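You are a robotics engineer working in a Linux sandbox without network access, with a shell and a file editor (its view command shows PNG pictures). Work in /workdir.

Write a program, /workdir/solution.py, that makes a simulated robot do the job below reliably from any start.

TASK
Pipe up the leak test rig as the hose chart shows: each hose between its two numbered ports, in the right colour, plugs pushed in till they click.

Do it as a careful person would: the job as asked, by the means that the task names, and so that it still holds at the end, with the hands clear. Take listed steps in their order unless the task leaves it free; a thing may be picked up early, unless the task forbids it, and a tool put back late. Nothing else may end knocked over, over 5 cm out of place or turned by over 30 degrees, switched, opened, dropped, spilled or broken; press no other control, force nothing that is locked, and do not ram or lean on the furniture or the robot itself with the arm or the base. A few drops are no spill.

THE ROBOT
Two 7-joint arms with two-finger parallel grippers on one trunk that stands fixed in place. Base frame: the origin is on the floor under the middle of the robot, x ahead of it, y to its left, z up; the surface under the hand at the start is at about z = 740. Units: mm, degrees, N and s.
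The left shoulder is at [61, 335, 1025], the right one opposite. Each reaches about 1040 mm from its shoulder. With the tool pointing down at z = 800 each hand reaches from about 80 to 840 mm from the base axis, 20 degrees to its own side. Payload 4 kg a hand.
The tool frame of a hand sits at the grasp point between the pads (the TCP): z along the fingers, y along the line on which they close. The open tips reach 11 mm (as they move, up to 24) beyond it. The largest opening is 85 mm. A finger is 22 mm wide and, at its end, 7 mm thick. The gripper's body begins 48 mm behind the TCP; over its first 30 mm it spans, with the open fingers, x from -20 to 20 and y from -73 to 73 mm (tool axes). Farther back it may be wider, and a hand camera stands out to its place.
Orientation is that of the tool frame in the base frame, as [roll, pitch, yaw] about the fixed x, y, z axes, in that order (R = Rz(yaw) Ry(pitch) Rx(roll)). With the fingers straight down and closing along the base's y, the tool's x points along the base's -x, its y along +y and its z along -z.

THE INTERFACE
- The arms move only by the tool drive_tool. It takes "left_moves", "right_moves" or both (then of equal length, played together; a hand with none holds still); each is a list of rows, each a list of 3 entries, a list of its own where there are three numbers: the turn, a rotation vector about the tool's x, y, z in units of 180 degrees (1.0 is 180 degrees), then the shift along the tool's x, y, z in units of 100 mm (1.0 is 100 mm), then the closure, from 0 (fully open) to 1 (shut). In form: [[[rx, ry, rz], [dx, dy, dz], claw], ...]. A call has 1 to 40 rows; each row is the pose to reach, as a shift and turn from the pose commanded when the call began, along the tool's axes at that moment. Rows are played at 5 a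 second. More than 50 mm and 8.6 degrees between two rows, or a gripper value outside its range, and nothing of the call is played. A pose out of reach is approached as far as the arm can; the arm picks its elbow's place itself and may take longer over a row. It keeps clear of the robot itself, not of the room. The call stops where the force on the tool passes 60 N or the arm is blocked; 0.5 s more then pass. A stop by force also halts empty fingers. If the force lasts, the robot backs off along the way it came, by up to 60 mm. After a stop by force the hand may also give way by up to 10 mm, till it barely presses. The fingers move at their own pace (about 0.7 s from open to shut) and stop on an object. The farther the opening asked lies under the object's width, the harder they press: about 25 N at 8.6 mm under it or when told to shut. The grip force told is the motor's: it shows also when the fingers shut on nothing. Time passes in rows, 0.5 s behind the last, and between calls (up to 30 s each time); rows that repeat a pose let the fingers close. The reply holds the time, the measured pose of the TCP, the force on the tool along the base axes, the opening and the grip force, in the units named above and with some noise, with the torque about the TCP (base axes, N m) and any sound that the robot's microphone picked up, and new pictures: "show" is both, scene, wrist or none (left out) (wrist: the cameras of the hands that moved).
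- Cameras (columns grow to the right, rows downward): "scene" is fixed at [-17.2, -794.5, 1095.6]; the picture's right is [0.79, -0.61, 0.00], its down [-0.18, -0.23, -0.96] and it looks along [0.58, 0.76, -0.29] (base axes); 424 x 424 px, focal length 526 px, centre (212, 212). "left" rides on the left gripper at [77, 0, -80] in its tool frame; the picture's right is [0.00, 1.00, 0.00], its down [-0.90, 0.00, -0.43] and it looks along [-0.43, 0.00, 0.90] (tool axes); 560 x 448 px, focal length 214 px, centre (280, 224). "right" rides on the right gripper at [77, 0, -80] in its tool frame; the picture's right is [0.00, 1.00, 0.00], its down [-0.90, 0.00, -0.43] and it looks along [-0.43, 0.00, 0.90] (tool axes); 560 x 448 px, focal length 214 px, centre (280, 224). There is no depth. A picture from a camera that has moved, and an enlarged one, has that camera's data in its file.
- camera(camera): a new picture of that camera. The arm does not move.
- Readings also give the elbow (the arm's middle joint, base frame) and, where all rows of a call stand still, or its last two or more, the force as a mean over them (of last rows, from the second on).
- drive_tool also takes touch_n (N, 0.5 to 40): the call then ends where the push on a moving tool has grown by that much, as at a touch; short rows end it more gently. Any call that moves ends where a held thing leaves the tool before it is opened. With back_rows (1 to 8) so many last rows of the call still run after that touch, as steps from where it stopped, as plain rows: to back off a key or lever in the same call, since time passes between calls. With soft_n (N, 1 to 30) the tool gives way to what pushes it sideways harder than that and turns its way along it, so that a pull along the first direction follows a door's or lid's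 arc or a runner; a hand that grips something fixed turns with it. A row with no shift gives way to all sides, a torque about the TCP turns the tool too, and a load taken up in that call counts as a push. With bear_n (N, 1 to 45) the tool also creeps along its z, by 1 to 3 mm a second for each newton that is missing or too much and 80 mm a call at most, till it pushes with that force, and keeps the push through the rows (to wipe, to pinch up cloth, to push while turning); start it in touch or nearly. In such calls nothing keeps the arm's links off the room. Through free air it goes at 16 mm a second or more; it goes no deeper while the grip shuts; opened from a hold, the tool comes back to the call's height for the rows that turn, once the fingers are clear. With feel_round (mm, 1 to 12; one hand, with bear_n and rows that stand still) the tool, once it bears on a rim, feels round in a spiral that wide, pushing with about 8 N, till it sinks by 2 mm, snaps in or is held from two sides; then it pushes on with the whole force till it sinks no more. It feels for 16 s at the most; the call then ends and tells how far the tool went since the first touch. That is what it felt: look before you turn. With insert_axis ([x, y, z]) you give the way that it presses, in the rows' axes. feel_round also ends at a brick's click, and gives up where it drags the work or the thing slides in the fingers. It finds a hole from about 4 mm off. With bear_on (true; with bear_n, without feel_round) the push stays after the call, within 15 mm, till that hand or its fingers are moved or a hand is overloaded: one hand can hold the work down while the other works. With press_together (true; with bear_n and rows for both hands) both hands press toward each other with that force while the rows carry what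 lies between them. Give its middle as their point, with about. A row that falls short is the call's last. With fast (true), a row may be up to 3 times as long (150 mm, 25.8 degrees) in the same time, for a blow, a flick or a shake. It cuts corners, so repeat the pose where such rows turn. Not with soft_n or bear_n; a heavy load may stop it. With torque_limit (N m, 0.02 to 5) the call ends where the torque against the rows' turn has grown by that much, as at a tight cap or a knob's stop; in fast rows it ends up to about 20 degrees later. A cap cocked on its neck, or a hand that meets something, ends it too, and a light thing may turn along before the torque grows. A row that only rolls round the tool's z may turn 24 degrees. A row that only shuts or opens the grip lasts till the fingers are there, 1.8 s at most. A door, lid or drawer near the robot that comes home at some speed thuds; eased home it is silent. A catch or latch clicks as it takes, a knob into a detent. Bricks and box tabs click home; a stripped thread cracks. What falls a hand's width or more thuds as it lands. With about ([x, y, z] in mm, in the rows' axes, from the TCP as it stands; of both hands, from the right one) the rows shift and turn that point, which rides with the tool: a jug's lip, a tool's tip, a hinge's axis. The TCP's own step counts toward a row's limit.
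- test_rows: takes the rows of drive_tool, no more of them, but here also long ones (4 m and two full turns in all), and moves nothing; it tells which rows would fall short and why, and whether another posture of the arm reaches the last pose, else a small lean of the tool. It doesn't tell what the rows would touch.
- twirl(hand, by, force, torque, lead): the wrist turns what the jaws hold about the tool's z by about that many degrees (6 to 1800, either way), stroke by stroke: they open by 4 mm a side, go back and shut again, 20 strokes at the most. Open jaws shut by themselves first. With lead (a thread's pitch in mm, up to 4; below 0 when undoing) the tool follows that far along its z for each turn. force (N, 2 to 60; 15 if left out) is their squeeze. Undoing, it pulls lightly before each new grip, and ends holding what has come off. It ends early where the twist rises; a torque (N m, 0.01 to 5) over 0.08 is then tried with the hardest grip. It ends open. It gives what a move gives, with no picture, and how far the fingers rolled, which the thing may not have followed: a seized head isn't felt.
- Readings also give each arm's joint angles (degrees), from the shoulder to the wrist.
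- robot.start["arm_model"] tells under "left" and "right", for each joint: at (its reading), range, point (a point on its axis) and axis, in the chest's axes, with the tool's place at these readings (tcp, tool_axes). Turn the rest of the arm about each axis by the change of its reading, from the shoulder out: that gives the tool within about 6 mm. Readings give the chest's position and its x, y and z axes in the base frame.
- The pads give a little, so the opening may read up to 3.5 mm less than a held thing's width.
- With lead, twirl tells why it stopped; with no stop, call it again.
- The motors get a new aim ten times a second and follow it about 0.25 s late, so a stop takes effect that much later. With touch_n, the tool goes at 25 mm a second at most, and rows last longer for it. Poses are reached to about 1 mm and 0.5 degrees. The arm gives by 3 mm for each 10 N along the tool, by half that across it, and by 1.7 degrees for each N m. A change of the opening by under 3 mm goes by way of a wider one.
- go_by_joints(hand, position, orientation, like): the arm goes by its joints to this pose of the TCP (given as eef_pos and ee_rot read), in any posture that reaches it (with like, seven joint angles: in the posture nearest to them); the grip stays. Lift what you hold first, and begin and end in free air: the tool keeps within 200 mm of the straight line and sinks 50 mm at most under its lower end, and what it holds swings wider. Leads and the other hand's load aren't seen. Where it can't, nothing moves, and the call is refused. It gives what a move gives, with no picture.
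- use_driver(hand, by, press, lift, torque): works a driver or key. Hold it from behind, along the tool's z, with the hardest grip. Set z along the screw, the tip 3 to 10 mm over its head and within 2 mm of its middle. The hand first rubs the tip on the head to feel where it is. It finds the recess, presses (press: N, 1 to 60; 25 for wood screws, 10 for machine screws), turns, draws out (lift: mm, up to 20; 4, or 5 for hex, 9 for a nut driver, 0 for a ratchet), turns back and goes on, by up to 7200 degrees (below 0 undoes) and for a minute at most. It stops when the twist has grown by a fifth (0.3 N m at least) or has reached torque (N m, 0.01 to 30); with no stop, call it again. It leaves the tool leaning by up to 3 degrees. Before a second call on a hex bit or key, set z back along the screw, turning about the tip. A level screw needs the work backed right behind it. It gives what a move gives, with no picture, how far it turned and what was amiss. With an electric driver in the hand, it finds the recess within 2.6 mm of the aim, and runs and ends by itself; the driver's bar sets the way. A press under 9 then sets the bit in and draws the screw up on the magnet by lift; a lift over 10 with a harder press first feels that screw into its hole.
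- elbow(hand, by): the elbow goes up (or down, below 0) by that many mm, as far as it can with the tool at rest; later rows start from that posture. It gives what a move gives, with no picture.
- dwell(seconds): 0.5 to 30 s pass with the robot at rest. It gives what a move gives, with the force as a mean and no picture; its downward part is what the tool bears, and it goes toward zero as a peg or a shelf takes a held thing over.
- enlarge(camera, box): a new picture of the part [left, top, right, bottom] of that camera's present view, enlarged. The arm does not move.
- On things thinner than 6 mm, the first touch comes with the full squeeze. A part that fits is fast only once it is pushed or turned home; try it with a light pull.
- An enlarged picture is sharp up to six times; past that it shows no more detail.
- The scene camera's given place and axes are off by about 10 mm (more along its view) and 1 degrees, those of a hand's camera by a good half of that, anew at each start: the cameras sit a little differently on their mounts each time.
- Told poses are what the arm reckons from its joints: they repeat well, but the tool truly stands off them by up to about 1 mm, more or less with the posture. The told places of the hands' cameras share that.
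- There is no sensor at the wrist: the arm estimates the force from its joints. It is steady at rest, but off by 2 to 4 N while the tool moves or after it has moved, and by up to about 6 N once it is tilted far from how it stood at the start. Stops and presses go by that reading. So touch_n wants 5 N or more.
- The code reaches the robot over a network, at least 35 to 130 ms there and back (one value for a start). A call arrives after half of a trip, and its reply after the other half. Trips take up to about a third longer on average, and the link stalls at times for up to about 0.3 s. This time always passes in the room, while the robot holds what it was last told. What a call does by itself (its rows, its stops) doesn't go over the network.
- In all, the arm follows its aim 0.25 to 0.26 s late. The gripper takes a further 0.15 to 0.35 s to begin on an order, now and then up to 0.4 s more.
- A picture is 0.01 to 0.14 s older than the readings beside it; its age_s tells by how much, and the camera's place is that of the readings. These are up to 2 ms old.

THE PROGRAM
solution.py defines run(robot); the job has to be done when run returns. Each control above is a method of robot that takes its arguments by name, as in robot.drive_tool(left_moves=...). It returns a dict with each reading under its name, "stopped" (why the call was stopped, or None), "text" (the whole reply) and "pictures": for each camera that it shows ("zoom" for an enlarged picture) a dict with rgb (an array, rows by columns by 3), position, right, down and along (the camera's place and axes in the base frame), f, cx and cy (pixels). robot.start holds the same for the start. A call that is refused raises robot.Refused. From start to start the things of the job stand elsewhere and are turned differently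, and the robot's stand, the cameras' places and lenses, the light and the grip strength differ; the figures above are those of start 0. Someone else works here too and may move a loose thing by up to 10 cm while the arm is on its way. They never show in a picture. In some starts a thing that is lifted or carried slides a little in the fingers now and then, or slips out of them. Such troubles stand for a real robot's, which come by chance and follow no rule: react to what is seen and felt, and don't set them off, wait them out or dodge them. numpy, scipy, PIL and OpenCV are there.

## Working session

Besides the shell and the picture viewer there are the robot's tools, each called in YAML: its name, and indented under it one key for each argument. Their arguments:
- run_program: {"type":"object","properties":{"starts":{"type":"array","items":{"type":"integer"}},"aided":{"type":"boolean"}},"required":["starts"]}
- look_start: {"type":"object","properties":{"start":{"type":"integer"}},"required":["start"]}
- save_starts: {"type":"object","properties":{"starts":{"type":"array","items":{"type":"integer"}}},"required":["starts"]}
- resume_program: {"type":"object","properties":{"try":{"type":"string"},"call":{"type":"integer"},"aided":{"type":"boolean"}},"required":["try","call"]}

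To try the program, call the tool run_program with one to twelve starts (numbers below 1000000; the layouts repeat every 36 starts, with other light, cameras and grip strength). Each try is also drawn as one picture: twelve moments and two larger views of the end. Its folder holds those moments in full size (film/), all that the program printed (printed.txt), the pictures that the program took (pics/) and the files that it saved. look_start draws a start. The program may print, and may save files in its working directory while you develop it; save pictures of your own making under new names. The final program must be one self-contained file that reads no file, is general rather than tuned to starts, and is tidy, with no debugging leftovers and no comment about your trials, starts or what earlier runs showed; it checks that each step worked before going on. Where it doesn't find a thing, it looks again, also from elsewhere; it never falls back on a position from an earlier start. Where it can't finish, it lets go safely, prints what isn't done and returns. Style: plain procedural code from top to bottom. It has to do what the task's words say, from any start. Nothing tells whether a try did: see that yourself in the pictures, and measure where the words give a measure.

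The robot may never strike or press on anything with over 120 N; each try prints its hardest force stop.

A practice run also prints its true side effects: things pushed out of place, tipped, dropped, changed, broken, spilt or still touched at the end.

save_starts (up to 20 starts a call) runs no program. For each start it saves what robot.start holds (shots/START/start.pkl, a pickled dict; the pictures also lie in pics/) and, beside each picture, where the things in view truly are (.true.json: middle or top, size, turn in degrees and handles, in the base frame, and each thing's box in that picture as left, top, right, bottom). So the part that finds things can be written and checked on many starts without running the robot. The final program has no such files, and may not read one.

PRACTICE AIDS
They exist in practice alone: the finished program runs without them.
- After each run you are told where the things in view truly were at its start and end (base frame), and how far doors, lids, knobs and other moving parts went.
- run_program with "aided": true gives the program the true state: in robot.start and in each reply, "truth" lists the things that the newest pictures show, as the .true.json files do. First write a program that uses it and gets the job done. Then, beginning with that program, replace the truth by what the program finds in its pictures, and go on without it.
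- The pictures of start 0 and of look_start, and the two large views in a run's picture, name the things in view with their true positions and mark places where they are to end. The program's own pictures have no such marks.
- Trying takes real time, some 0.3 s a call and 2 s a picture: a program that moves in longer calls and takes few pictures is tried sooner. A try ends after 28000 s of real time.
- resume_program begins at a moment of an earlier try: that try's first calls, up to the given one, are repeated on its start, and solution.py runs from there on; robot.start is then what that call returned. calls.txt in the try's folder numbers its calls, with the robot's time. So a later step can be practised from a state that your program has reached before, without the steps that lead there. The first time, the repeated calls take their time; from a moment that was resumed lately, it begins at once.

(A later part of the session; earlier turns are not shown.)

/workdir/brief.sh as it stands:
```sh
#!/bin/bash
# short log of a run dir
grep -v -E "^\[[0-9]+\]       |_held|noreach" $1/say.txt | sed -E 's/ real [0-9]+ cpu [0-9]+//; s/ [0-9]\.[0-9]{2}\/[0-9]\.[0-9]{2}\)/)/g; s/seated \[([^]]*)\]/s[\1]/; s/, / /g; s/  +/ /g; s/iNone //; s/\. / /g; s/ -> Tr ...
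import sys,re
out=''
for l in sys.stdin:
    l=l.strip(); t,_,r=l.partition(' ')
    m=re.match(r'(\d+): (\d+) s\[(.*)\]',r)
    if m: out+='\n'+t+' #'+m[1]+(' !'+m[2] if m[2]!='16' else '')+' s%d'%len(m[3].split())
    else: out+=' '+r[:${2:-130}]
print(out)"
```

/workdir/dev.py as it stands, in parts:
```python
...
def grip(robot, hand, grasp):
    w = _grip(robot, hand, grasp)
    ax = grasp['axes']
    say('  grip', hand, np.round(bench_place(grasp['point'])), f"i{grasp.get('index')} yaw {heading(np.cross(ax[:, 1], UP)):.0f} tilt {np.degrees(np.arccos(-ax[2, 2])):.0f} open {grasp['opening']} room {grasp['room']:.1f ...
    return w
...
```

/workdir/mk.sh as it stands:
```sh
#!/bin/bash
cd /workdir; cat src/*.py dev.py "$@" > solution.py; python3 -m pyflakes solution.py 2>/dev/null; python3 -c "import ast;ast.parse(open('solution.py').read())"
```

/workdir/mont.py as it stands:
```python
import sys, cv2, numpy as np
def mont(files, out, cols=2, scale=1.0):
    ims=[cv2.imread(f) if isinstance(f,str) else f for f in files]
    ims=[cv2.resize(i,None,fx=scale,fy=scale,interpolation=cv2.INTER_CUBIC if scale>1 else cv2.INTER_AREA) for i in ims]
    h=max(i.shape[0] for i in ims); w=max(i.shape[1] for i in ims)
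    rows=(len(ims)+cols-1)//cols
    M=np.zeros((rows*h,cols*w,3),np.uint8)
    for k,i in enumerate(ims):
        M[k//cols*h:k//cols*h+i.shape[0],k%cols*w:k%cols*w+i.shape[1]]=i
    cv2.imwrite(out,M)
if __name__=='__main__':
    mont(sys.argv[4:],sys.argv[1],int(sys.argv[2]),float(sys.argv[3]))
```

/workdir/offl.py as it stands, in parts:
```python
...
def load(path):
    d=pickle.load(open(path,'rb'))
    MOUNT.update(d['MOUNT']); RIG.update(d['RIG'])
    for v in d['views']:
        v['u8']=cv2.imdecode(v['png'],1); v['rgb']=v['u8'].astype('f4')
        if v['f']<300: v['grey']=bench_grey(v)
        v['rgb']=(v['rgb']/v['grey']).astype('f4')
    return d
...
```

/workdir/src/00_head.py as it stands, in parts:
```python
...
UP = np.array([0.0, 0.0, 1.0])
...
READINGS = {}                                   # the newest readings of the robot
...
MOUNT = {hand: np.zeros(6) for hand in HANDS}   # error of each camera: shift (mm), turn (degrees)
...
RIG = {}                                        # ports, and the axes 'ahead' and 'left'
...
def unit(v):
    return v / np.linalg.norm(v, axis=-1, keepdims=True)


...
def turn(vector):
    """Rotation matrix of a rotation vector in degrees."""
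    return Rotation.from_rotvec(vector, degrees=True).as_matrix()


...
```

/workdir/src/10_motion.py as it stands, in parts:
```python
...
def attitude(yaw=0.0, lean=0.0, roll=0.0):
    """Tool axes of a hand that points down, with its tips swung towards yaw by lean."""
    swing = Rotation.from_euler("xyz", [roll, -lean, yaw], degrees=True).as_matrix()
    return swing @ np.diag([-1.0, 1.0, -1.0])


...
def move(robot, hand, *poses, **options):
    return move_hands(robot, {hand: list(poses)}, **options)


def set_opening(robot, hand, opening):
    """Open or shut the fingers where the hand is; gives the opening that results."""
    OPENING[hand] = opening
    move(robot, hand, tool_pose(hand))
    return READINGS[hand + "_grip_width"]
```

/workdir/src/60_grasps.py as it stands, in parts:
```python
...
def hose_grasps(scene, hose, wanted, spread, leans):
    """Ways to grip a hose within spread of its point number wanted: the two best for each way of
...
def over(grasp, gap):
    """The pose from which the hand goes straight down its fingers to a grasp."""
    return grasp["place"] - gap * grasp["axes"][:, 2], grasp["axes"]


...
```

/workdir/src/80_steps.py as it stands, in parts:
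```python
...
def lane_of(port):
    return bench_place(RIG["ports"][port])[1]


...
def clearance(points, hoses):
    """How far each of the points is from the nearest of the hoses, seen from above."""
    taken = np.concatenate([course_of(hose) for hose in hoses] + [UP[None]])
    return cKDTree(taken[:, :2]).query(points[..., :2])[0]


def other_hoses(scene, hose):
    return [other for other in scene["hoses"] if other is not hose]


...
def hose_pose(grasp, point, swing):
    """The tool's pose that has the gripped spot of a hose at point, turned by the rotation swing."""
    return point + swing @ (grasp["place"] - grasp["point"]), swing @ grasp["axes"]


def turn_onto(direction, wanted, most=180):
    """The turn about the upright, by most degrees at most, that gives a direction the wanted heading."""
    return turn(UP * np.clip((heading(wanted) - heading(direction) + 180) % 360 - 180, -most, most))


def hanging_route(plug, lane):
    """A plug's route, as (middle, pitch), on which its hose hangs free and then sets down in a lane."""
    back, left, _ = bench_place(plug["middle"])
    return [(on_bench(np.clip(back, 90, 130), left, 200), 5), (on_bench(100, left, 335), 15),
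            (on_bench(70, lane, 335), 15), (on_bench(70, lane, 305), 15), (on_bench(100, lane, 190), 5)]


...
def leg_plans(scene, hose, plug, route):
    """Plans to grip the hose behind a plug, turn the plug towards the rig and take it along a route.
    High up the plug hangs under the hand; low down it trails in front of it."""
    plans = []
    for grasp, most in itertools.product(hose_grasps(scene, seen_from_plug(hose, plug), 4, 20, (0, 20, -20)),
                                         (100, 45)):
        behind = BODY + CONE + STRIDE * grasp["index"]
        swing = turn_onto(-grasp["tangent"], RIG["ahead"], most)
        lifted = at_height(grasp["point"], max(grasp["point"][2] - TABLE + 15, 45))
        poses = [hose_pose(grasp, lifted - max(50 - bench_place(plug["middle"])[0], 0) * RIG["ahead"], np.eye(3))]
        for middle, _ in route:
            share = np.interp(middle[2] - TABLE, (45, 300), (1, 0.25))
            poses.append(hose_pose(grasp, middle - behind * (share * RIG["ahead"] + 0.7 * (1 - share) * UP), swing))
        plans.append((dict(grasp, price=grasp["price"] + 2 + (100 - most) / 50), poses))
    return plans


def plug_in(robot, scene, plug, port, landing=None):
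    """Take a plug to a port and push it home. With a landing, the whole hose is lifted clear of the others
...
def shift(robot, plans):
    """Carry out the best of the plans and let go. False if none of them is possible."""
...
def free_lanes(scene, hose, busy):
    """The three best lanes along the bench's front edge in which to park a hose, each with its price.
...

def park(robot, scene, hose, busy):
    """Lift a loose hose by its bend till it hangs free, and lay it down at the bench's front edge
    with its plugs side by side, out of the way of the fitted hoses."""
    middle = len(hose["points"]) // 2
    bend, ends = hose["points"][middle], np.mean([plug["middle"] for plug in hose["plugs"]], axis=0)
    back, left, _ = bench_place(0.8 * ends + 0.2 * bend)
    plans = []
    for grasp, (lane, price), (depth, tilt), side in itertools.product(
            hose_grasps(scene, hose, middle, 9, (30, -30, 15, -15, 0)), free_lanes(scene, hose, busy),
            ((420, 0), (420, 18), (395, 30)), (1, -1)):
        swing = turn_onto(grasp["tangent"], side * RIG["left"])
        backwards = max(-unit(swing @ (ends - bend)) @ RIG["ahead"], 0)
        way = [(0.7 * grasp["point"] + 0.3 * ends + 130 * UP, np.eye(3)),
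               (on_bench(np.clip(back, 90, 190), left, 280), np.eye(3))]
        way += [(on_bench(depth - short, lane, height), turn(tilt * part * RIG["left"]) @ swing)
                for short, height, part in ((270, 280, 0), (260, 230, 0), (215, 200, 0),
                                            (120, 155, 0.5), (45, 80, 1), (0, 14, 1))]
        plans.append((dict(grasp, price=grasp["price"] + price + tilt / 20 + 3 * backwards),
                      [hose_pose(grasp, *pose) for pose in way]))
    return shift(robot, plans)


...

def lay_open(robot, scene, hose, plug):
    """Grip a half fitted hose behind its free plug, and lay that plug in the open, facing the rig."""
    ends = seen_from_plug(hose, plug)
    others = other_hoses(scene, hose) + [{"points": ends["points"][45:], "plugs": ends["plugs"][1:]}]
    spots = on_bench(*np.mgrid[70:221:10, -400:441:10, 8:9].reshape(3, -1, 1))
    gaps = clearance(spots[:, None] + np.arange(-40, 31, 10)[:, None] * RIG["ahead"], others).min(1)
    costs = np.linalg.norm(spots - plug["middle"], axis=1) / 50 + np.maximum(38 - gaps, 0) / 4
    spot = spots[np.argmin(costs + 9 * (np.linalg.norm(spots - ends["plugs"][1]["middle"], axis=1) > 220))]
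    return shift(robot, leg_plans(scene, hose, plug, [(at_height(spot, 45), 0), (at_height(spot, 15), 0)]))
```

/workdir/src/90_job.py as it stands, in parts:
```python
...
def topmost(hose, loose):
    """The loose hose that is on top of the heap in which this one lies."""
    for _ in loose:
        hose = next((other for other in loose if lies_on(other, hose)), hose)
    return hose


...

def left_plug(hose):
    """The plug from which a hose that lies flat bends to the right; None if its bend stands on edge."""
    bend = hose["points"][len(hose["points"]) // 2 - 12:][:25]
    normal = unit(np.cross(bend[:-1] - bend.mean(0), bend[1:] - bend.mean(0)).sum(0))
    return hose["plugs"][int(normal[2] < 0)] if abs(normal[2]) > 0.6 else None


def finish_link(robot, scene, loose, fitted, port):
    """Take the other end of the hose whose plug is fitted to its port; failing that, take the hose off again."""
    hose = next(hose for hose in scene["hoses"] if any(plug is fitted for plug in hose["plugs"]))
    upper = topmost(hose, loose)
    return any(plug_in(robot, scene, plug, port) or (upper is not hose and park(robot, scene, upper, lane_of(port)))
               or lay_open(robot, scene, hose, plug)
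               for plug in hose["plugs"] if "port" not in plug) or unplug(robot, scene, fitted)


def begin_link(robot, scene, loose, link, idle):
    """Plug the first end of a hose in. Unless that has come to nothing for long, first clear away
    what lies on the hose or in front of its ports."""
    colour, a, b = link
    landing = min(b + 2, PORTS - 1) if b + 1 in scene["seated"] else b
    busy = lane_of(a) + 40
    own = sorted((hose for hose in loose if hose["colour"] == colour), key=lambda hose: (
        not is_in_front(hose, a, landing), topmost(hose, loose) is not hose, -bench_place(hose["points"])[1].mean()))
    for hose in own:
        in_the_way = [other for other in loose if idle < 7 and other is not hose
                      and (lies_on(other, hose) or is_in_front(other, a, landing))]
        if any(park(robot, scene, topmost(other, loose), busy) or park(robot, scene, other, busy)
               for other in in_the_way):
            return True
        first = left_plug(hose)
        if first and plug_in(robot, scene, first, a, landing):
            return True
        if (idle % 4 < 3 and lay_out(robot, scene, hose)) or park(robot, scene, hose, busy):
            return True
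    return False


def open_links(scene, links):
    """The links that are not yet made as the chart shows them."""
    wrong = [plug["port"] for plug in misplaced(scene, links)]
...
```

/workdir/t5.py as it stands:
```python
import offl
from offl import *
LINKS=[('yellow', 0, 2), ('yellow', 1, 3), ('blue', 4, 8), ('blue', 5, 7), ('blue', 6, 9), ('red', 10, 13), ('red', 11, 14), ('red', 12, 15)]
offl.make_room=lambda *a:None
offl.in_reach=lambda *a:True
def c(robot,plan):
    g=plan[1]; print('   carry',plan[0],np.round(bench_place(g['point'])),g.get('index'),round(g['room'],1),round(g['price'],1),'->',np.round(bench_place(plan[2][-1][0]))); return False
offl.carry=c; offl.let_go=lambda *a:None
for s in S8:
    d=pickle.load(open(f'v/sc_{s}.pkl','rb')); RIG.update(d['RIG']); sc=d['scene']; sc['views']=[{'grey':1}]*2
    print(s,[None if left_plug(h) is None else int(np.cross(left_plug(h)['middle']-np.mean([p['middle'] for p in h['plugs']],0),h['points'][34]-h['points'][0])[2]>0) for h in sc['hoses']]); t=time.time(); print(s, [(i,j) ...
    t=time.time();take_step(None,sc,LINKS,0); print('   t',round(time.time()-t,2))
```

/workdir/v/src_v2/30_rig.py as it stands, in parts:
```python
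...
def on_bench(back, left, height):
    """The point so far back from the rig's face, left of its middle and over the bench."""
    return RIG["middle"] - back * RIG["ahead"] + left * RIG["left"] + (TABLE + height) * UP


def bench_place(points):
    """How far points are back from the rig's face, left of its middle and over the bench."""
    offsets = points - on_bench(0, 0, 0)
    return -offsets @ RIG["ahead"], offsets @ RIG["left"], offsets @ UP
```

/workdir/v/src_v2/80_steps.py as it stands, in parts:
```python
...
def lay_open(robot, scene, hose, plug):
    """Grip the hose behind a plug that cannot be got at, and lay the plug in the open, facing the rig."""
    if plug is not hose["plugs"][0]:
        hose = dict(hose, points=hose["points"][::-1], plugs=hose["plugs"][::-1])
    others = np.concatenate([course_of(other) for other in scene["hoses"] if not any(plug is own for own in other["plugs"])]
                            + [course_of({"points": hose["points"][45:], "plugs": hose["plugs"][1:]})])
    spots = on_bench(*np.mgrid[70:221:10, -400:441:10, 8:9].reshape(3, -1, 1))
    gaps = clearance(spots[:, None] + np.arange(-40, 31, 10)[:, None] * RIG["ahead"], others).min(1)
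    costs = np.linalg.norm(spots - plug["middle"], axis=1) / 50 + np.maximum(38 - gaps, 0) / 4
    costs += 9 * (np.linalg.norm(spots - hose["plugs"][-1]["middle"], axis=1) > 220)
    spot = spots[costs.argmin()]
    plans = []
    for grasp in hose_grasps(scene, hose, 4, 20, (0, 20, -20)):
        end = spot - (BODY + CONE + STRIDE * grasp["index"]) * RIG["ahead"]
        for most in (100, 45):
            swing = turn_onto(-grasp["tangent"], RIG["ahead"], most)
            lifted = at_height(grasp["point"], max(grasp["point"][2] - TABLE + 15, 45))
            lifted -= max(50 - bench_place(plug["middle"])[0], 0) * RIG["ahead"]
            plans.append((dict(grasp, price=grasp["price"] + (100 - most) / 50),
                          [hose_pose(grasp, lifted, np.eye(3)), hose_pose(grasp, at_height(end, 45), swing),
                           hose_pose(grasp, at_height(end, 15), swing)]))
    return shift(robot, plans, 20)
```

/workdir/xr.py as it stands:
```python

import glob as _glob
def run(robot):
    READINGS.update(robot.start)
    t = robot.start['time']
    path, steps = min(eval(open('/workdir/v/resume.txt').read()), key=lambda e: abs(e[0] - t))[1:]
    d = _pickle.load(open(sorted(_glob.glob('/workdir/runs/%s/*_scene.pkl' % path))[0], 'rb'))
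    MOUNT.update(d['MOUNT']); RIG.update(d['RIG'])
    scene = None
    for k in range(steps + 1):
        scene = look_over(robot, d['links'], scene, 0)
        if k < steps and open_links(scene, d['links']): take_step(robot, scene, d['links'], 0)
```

View /workdir/v/m.png

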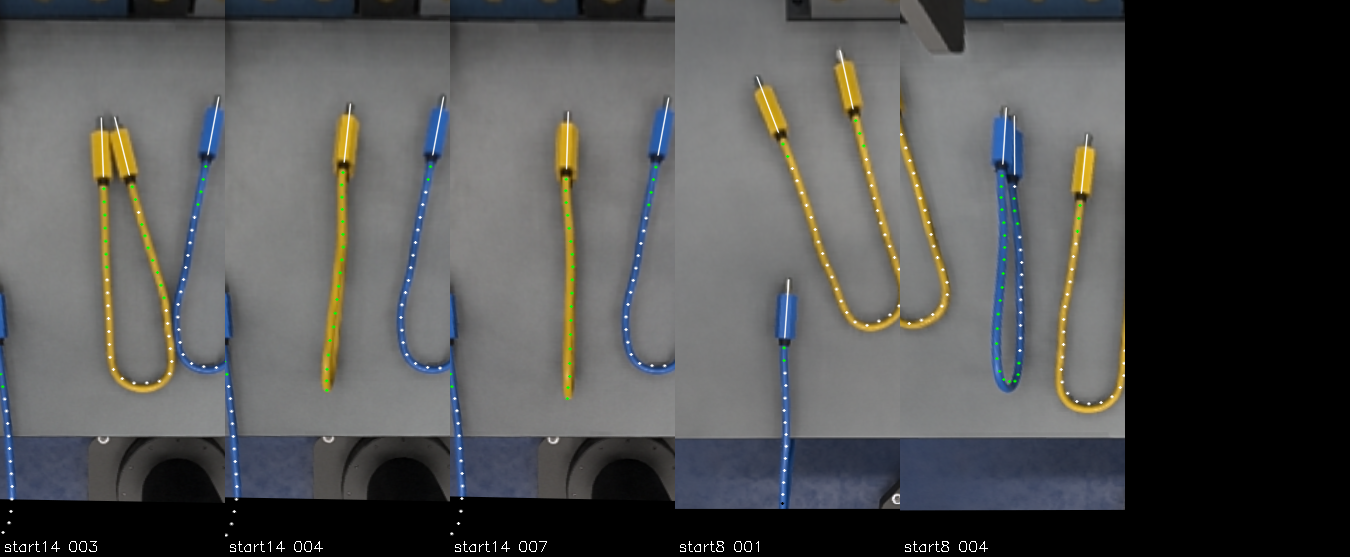

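```bash
cd /workdir && awk '$2>=146 && $2<=180' runs/017_start8/calls.txt | grep -v camera | tr '\n' ';'; cat > x1.py <<'EOF'

def run(robot):
    READINGS.update(robot.start)
    d = _pickle.load(open('/workdir/runs/017_start8/004_scene.pkl', 'rb'))
    MOUNT.update(d['MOUNT']); RIG.update(d['RIG']); sc = d['scene']
    hose = [h for h in sc['hoses'] if h['colour'] == 'blue' and bench_place(h['plugs'][0]['middle'])[1] > 200][0]
    global carry
    def pic(n):
        p = robot.camera(camera='right')
        cv2.imwrite('c%02d.png' % n, np.asarray(p['pictures']['right']['rgb'])[..., ::-1])
    def carry(robot, plan):
        hand, grasp, poses = plan
        grip(robot, hand, grasp)
        move(robot, hand, *poses[:3], step=36, ease=True)
        move(robot, 'right', (on_bench(280, 60, 130), attitude(90, 75)))
        pic(2)
        for k in range(3, 8):
            move(robot, hand, poses[k], step=24)
            pic(k)
        set_opening(robot, hand, 16.5)
        pic(8)
        robot.dwell(seconds=0.5); pic(9)
        return True
    park(robot, sc, hose, lane_of(0) + 40)
EOF
./mk.sh x1.py
```

```text
139 146.9 s drive_tool;142 148.5 s drive_tool;145 154.6 s drive_tool;146 154.7 s test_rows;147 154.8 s test_rows;148 156.6 s drive_tool;149 158.3 s drive_tool;151 161.0 s drive_tool;152 162.4 s drive_tool;153 167.9 s drive_tool;154 171.0 s dwell;155 176.6 s drive_tool;156 177.8 s drive_tool;157 179.4 s drive_tool;
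```

resume_program:
  try: "017_start8"
  call: 144

```text
start 8: the program ran to its end; ended at 183 s after 26 calls; force stops 0; side effects: hose blue5 a on the floor; hose blue5 b on the floor; picture: runs/018_start8/film.png
truly, at the start (base frame, mm): yellow hose middle [572.0, 372.0, 744.0]; yellow hose plug middle [669.0, 435.0, 748.0], turned -69.0 degrees; yellow hose plug middle [689.0, 374.0, 748.0], turned -76.0 degrees; yellow hose middle [509.0, 209.0, 744.0]; yellow hose plug middle [623.0, 218.0, 748.0], turned -97.0 degrees; yellow hose plug middle [617.0, 173.0, 748.0], turned -97.0 degrees; blue hose middle [528.0, 344.0, 746.0]; blue hose plug middle [639.0, 385.0, 748.0], turned -82.0 degrees; blue hose plug middle [640.0, 301.0, 748.0], turned -98.0 degrees; blue hose middle [535.0, 122.0, 744.0]; blue hose plug middle [648.0, 114.0, 748.0], turned -106.0 degrees; blue hose plug middle [635.0, 69.0, 748.0], turned -106.0 degrees; blue hose middle [487.0, -82.0, 746.0]; blue hose plug middle [572.0, -150.0, 749.0], turned -136.0 degrees; blue hose plug middle [587.0, -126.0, 748.0], turned -107.0 degrees; red hose middle [598.0, -22.0, 744.0]
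truly, at the end (base frame, mm): yellow hose middle [575.0, 371.0, 744.0]; yellow hose plug middle [674.0, 433.0, 748.0], turned -68.0 degrees; yellow hose plug middle [689.0, 374.0, 748.0], turned -76.0 degrees; yellow hose middle [509.0, 209.0, 744.0]; yellow hose plug middle [623.0, 218.0, 748.0], turned -97.0 degrees; yellow hose plug middle [617.0, 173.0, 748.0], turned -97.0 degrees; blue hose middle [323.0, 435.0, 4.0]; blue hose plug middle [243.0, 351.0, 8.0], turned 120.0 degrees; blue hose plug middle [201.0, 430.0, 8.0], turned 105.0 degrees; blue hose middle [535.0, 122.0, 744.0]; blue hose plug middle [648.0, 114.0, 748.0], turned -106.0 degrees; blue hose plug middle [635.0, 69.0, 748.0], turned -106.0 degrees; blue hose middle [487.0, -82.0, 746.0]; blue hose plug middle [572.0, -150.0, 749.0], turned -136.0 degrees; blue hose plug middle [587.0, -126.0, 748.0], turned -107.0 degrees; red hose middle [598.0, -22.0, 744.0]
```

```bash
cd /workdir && cat runs/018_start8/say.txt | cut -c1-130 ; python3 -c "
import glob,cv2
from mont import mont
fs=sorted(glob.glob('runs/018_start8/c[0-9]*.png'))
mont([cv2.rotate(cv2.imread(f),cv2.ROTATE_180)[110:400,130:430] for f in fs],'v/m.png',4,1.1)"
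```

```text
[149] PARK b(110,226,23 y-1 p-6 1.35/0.53) b(109,223,8 y-0 p2 1.21/0.41)
[151]    noreach left yaw -1 left hand would fall short: row 9, 10, 11, 12, 13, 14, 15, 16, 17, 18, 19 (row 9: joint 7 at its end 
[160]   grip left [280. 219.  50.] i30 yaw -1 tilt 30 open 20 room 6.8 price 1.9 -> True 5.3
```

View /workdir/v/m.png

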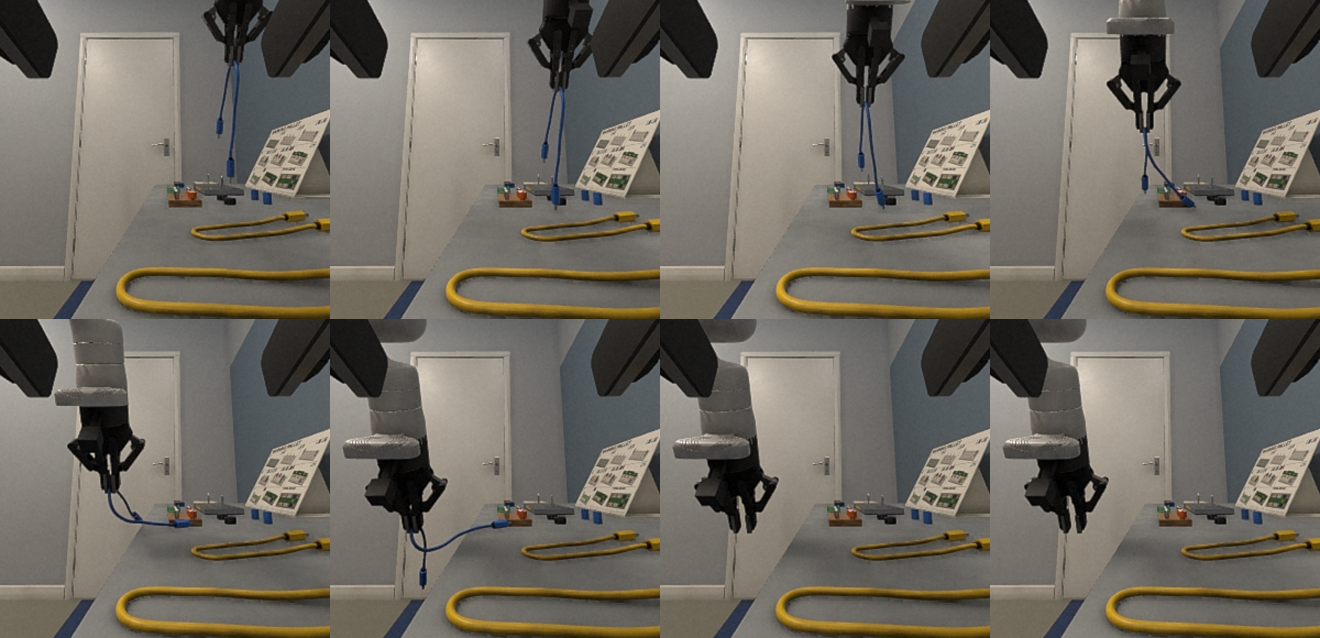

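```bash
cd /workdir
python3 - <<'EOF'
def sub(f,a,b,n=1):
    s=open(f).read(); assert s.count(a)>=1,(f,a); open(f,'w').write(s.replace(a,b,n))
f='/workdir/src/80_steps.py'
s=open(f).read()
i=s.index('def park('); j=s.index('def lay_open(')
s=s[:i]+'''def left_plug(hose):
    """The plug from which a hose that lies flat bends to the right; None if its bend stands on edge."""
    bend = hose["points"][len(hose["points"]) // 2 - 12:][:25]
    normal = unit(np.cross(bend[:-1] - bend.mean(0), bend[1:] - bend.mean(0)).sum(0))
    return hose["plugs"][int(normal[2] < 0)] if abs(normal[2]) > 0.6 else None


def park(robot, scene, hose, busy):
    """Lift a flat hose by the middle of its bend till it hangs free, and lay it down at the bench's front
    edge, out of the way of the fitted hoses. Its plugs set down early and trail, so that none goes over."""
    if left_plug(hose) is None:
        return False
    middle = len(hose["points"]) // 2
    bend, ends = hose["points"][middle], np.mean([plug["middle"] for plug in hose["plugs"]], axis=0)
    back, left, _ = bench_place(0.8 * ends + 0.2 * bend)
    plans = []
    for grasp, (lane, price), (depth, tilt), side in itertools.product(
            hose_grasps(scene, hose, middle, 4, (30, -30, 15, -15, 0)), free_lanes(scene, hose, busy),
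            ((415, 0), (415, 18), (395, 30)), (1, -1)):
        swing = turn_onto(grasp["tangent"], side * RIG["left"])
        way = [(0.7 * grasp["point"] + 0.3 * ends + 130 * UP, np.eye(3)),
               (on_bench(np.clip(back, 90, 190), left, 280), np.eye(3))]
        way += [(on_bench(depth - short, lane, height), turn(tilt * part * RIG["left"]) @ swing)
                for short, height, part in ((305, 280, 0), (295, 225, 0), (205, 160, 0),
                                            (115, 115, 0.5), (45, 62, 1), (0, 14, 1))]
        if unit(swing @ (ends - bend)) @ RIG["ahead"] > 0.5:
            plans.append((dict(grasp, price=grasp["price"] + price + tilt / 20),
                          [hose_pose(grasp, *pose) for pose in way]))
    return shift(robot, plans)


def lay_out(robot, scene, hose):
    """Lift a loose hose by one end till it hangs free, and lay it down again, wide open, where there is room."""
    lanes = np.arange(lane_of(-1), lane_of(0), 10)
    patch = on_bench(*np.mgrid[50:231:15, -60:61:20, 0:1].reshape(3, -1, 1))
    gaps = clearance(patch + lanes[:, None, None] * RIG["left"], other_hoses(scene, hose))
    lane = lanes[np.argmin(np.maximum(25 - gaps, 0).mean(1) + np.abs(lanes - bench_place(hose["points"][0])[1]) / 300)]
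    plans = []
    for plug in hose["plugs"]:
        route = hanging_route(plug, lane - 45) + [(on_bench(105, lane + 55, 90), 0), (on_bench(115, lane + 65, 15), 0)]
        plans += leg_plans(scene, hose, plug, route)
    return shift(robot, plans)


'''+s[j:]
open(f,'w').write(s)
sub(f,'grasp["price"] + 2 + (100 - most) / 50','grasp["price"] + (100 - most) / 50')
f='/workdir/src/90_job.py'
s=open(f).read()
i=s.index('def left_plug'); j=s.index('def finish_link')
s=s[:i]+'''def clear_away(robot, scene, hose, busy):
    """Park a hose, or lay it flat so that it can be parked."""
    return park(robot, scene, hose, busy) or lay_out(robot, scene, hose)


'''+s[j:]
open(f,'w').write(s)
sub(f,'''    return any(plug_in(robot, scene, plug, port) or (upper is not hose and park(robot, scene, upper, lane_of(port)))
               or lay_open(robot, scene, hose, plug)
''','''    return any(plug_in(robot, scene, plug, port)
               or (upper is not hose and clear_away(robot, scene, upper, lane_of(port)))
               or lay_open(robot, scene, hose, plug)
''')
sub(f,'''        if any(park(robot, scene, topmost(other, loose), busy) or park(robot, scene, other, busy)
               for other in in_the_way):''','''        if any(clear_away(robot, scene, each, busy) for other in in_the_way for each in (topmost(other, loose), other)):''')
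sub(f,'''        if first and plug_in(robot, scene, first, a, landing):
            return True
        if (idle % 4 < 3 and lay_out(robot, scene, hose)) or park(robot, scene, hose, busy):
            return True
''','''        if ((first and plug_in(robot, scene, first, a, landing)) or lay_out(robot, scene, hose)
                or park(robot, scene, hose, busy)):
            return True
''')
EOF
./mk.sh xr.py;  python3 t5.py 2>&1 | grep -v "^[0-9]* \[" | tr '\n' ' '; awk '$2>=132 && $2<=140' runs/017_start8/calls.txt | grep -v camera | tr '\n' ';'
echo "[(185,'012_start14',3),(330,'012_start14',2),(64,'012_start8',2),(136,'012_start8',2)]" > v/resume.txt
```

```text
   carry left [163. 343.   9.] None 10.8 0.0 -> [ 52. 331.  51.]    t 0.31    carry left [129. 347.   8.] None 19.9 0.0 -> [ 52. 331.  50.]    t 0.46    carry left [290. 291.  10.] 34 5.9 0.5 -> [415. 413.  34.]    t 0.15    carry left [297. 207.   5.] 34 4.4 0.8 -> [415. 257.  37.]    t 0.15    carry left [261. 214.  11.] 35 4.0 4.2 -> [415. 298.  34.]    t 0.15    carry left [249. 222.   3.] 34 7.7 0.7 -> [415. 233.  39.]    t 0.16    carry left [101. 413.  21.] 4 7.1 0.0 -> [159. 321.  32.]    t 0.13    carry left [311. 217.   2.] 34 7.9 0.7 -> [415. 234.  40.]    t 0.15    carry left [204. 230.   6.] 33 3.7 1.0 -> [415. 408.  36.]    t 0.15    carry left [279. 277.   6.] 34 3.6 0.8 -> [415. 294.  35.]    t 0.15 123 134.3 s drive_tool;124 135.9 s drive_tool;125 137.3 s drive_tool;126 138.9 s drive_tool;127 139.9 s drive_tool;
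```

resume_program:
  try: "012_start14"
  call: 171

```text
start 14: the program ran to its end; ended at 335 s after 130 calls; force stops 0; side effects: none; picture: runs/019_start14/film.png
truly, at the start (base frame, mm): yellow hose middle [426.0, 361.0, 744.0]; yellow hose plug middle [538.0, 343.0, 748.0], turned -111.0 degrees; yellow hose plug middle [522.0, 300.0, 748.0], turned -111.0 degrees; yellow hose middle [382.0, 115.0, 747.0]; yellow hose plug middle [496.0, 115.0, 748.0], turned -102.0 degrees; yellow hose plug middle [488.0, 74.0, 748.0], turned -100.0 degrees; blue hose middle [369.0, 174.0, 746.0]; blue hose plug middle [474.0, 221.0, 748.0], turned -77.0 degrees; blue hose plug middle [479.0, 184.0, 749.0], turned -71.0 degrees; blue hose middle [389.0, 21.0, 744.0]; blue hose plug middle [502.0, 22.0, 748.0], turned -101.0 degrees; blue hose plug middle [493.0, -23.0, 748.0], turned -101.0 degrees; blue hose middle [336.0, -223.0, 744.0]; blue hose plug middle [433.0, -164.0, 748.0], turned -70.0 degrees; blue hose plug middle [449.0, -207.0, 748.0], turned -70.0 degrees; red hose middle [372.0, -88.0, 744.0]
truly, at the end (base frame, mm): yellow hose middle [470.0, 239.0, 757.0]; yellow hose plug middle [579.0, 283.0, 770.0], turned -90.0 degrees; yellow hose plug middle [580.0, 194.0, 770.0], turned -90.0 degrees; yellow hose middle [372.0, 147.0, 746.0]; yellow hose plug middle [481.0, 101.0, 749.0], turned 79.0 degrees; yellow hose plug middle [484.0, 181.0, 748.0], turned 93.0 degrees; blue hose middle [249.0, 208.0, 743.0]; blue hose plug middle [361.0, 221.0, 748.0], turned -94.0 degrees; blue hose plug middle [358.0, 202.0, 748.0], turned -80.0 degrees; blue hose middle [389.0, 21.0, 744.0]; blue hose plug middle [502.0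, 22.0, 748.0], turned -101.0 degrees; blue hose plug middle [493.0, -23.0, 748.0], turned -101.0 degrees; blue hose middle [336.0, -223.0, 744.0]; blue hose plug middle [433.0, -164.0, 748.0], turned -70.0 degrees; blue hose plug middle [449.0, -207.0, 748.0], turned -70.0 degrees; red hose middle [372.0, -88.0, 744.0]
```

resume_program:
  try: "017_start8"
  call: 144

```text
start 8: the program ran to its end; ended at 265 s after 101 calls; force stops 0; side effects: none; picture: runs/020_start8/film.png
truly, at the start (base frame, mm): yellow hose middle [572.0, 372.0, 744.0]; yellow hose plug middle [669.0, 435.0, 748.0], turned -69.0 degrees; yellow hose plug middle [689.0, 374.0, 748.0], turned -76.0 degrees; yellow hose middle [509.0, 209.0, 744.0]; yellow hose plug middle [623.0, 218.0, 748.0], turned -97.0 degrees; yellow hose plug middle [617.0, 173.0, 748.0], turned -97.0 degrees; blue hose middle [528.0, 344.0, 746.0]; blue hose plug middle [639.0, 385.0, 748.0], turned -82.0 degrees; blue hose plug middle [640.0, 301.0, 748.0], turned -98.0 degrees; blue hose middle [535.0, 122.0, 744.0]; blue hose plug middle [648.0, 114.0, 748.0], turned -106.0 degrees; blue hose plug middle [635.0, 69.0, 748.0], turned -106.0 degrees; blue hose middle [487.0, -82.0, 746.0]; blue hose plug middle [572.0, -150.0, 749.0], turned -136.0 degrees; blue hose plug middle [587.0, -126.0, 748.0], turned -107.0 degrees; red hose middle [598.0, -22.0, 744.0]
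truly, at the end (base frame, mm): yellow hose middle [575.0, 371.0, 744.0]; yellow hose plug middle [675.0, 427.0, 748.0], turned -73.0 degrees; yellow hose plug middle [689.0, 374.0, 748.0], turned -76.0 degrees; yellow hose middle [509.0, 209.0, 744.0]; yellow hose plug middle [622.0, 218.0, 748.0], turned -98.0 degrees; yellow hose plug middle [617.0, 173.0, 748.0], turned -97.0 degrees; blue hose middle [404.0, 445.0, 740.0]; blue hose plug middle [513.0, 404.0, 749.0], turned 83.0 degrees; blue hose plug middle [515.0, 468.0, 750.0], turned 86.0 degrees; blue hose middle [535.0, 122.0, 744.0]; blue hose plug middle [648.0, 114.0, 748.0], turned -106.0 degrees; blue hose plug middle [635.0, 69.0, 748.0], turned -106.0 degrees; blue hose middle [487.0, -82.0, 746.0]; blue hose plug middle [572.0, -150.0, 749.0], turned -136.0 degrees; blue hose plug middle [587.0, -126.0, 748.0], turned -107.0 degrees; red hose middle [598.0, -22.0, 744.0]
```

```bash
cd /workdir; ./brief.sh runs/019_start14 200; ./brief.sh runs/020_start8 200
```

```text
[196] #001 s2 PLUG_IN y(100,140,9 y-34 p-0) -> 2 -> plug_in False LAY_OUT y(92,163,11 y-6 p8) y(100,140,9 y-34 p-0) l [187 200 14.] i16 y-34 t0 o20 r4.8 p3.0 w4.7 to [219 230 32.]
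[238] #002 s2
[255] #003 s2 PLUG_IN y(113,231,10 y2 p0) -> 2 -> plug_in False LAY_OUT y(115,154,10 y-10 p4) y(113,231,10 y2 p0) l [160 162 8.] i4 y-10 t0 o20 r9.6 p0.0 w4.7 to [159 230 32.]
[293] #004 s2 PLUG_IN y(114,231,10 y3 p0) -> 2 -> plug_in False LAY_OUT y(113,159,10 y-10 p1) y(114,231,10 y3 p0) l [158 167 9.] i4 y-7 t0 o20 r9.7 p0.0 w5.1 to [159 230 32.]
[335] #005 s2

[160] #001 !15 s0
[175] #002 s0 PARK b(110,226,24 y0 p-7) b(110,223,8 y0 p4) -> park False LAY_OUT b(110,226,24 y0 p-7) b(110,223,8 y0 p4) l [154 223 32.] i4 y8 t0 o20 r9.1 p0.0 w5.3 to [159 270 32.]
[218] #003 s0 PARK b(112,271,9 y3 p4) b(134,150,11 y-25 p2) l [297 243 3.] i34 y80 t30 o20 r6.1 p0.7 w5.3 to [415 403 38.]
[265] #004 s0
```

```bash
cd /workdir && python3 - <<'EOF'
f='/workdir/src/80_steps.py'
s=open(f).read()
i=s.index('def lay_out('); j=s.index('def lay_open(')
s=s[:i]+'''def lay_out(robot, scene, hose):
    """Lift a loose hose by one end till it hangs free, and lay it down again, wide open, where there is room."""
    lanes = np.arange(lane_of(-1) + 40, lane_of(0) + 45, 10)
    patch = on_bench(*np.mgrid[70:221:15, -90:1:15, 0:1].reshape(3, -1, 1)).reshape(11, 7, 3)
    crowding = np.maximum(30 - clearance(patch + lanes[:, None, None, None] * RIG["left"], other_hoses(scene, hose)), 0)
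    moved = np.abs(lanes - max(bench_place(plug["middle"])[1] for plug in hose["plugs"]))
    lane = lanes[np.argmin(crowding.mean((1, 2)) + crowding[:, 1:6, -1].mean(1) + moved / 200 + 2 * (moved < 15))]
    plans = []
    for plug in hose["plugs"]:
        route = hanging_route(plug, lane - 110) + [(on_bench(105, lane - 10, 90), 0), (on_bench(115, lane, 15), 0)]
        plans += leg_plans(scene, hose, plug, route)
    return shift(robot, plans)


'''+s[j:]
open(f,'w').write(s)
EOF
./mk.sh;  python3 t5.py 2>&1 | grep -v "^[0-9]* \[" | tr '\n' ' '
```

```text
   carry left [163. 343.   9.] None 10.8 0.0 -> [ 52. 331.  51.]    t 0.32    carry left [129. 347.   8.] None 19.9 0.0 -> [ 52. 331.  50.]    t 0.47    carry left [290. 291.  10.] 34 5.9 0.5 -> [415. 413.  34.]    t 0.15    carry left [297. 207.   5.] 34 4.4 0.8 -> [415. 257.  37.]    t 0.15    carry left [261. 214.  11.] 35 4.0 4.2 -> [415. 298.  34.]    t 0.17    carry left [249. 222.   3.] 34 7.7 0.7 -> [415. 233.  39.]    t 0.15    carry left [101. 413.  21.] 4 7.1 0.0 -> [159. 376.  32.]    t 0.14    carry left [311. 217.   2.] 34 7.9 0.7 -> [415. 234.  40.]    t 0.17    carry left [204. 230.   6.] 33 3.7 1.0 -> [415. 408.  36.]    t 0.14    carry left [279. 277.   6.] 34 3.6 0.8 -> [415. 294.  35.]    t 0.14 
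```

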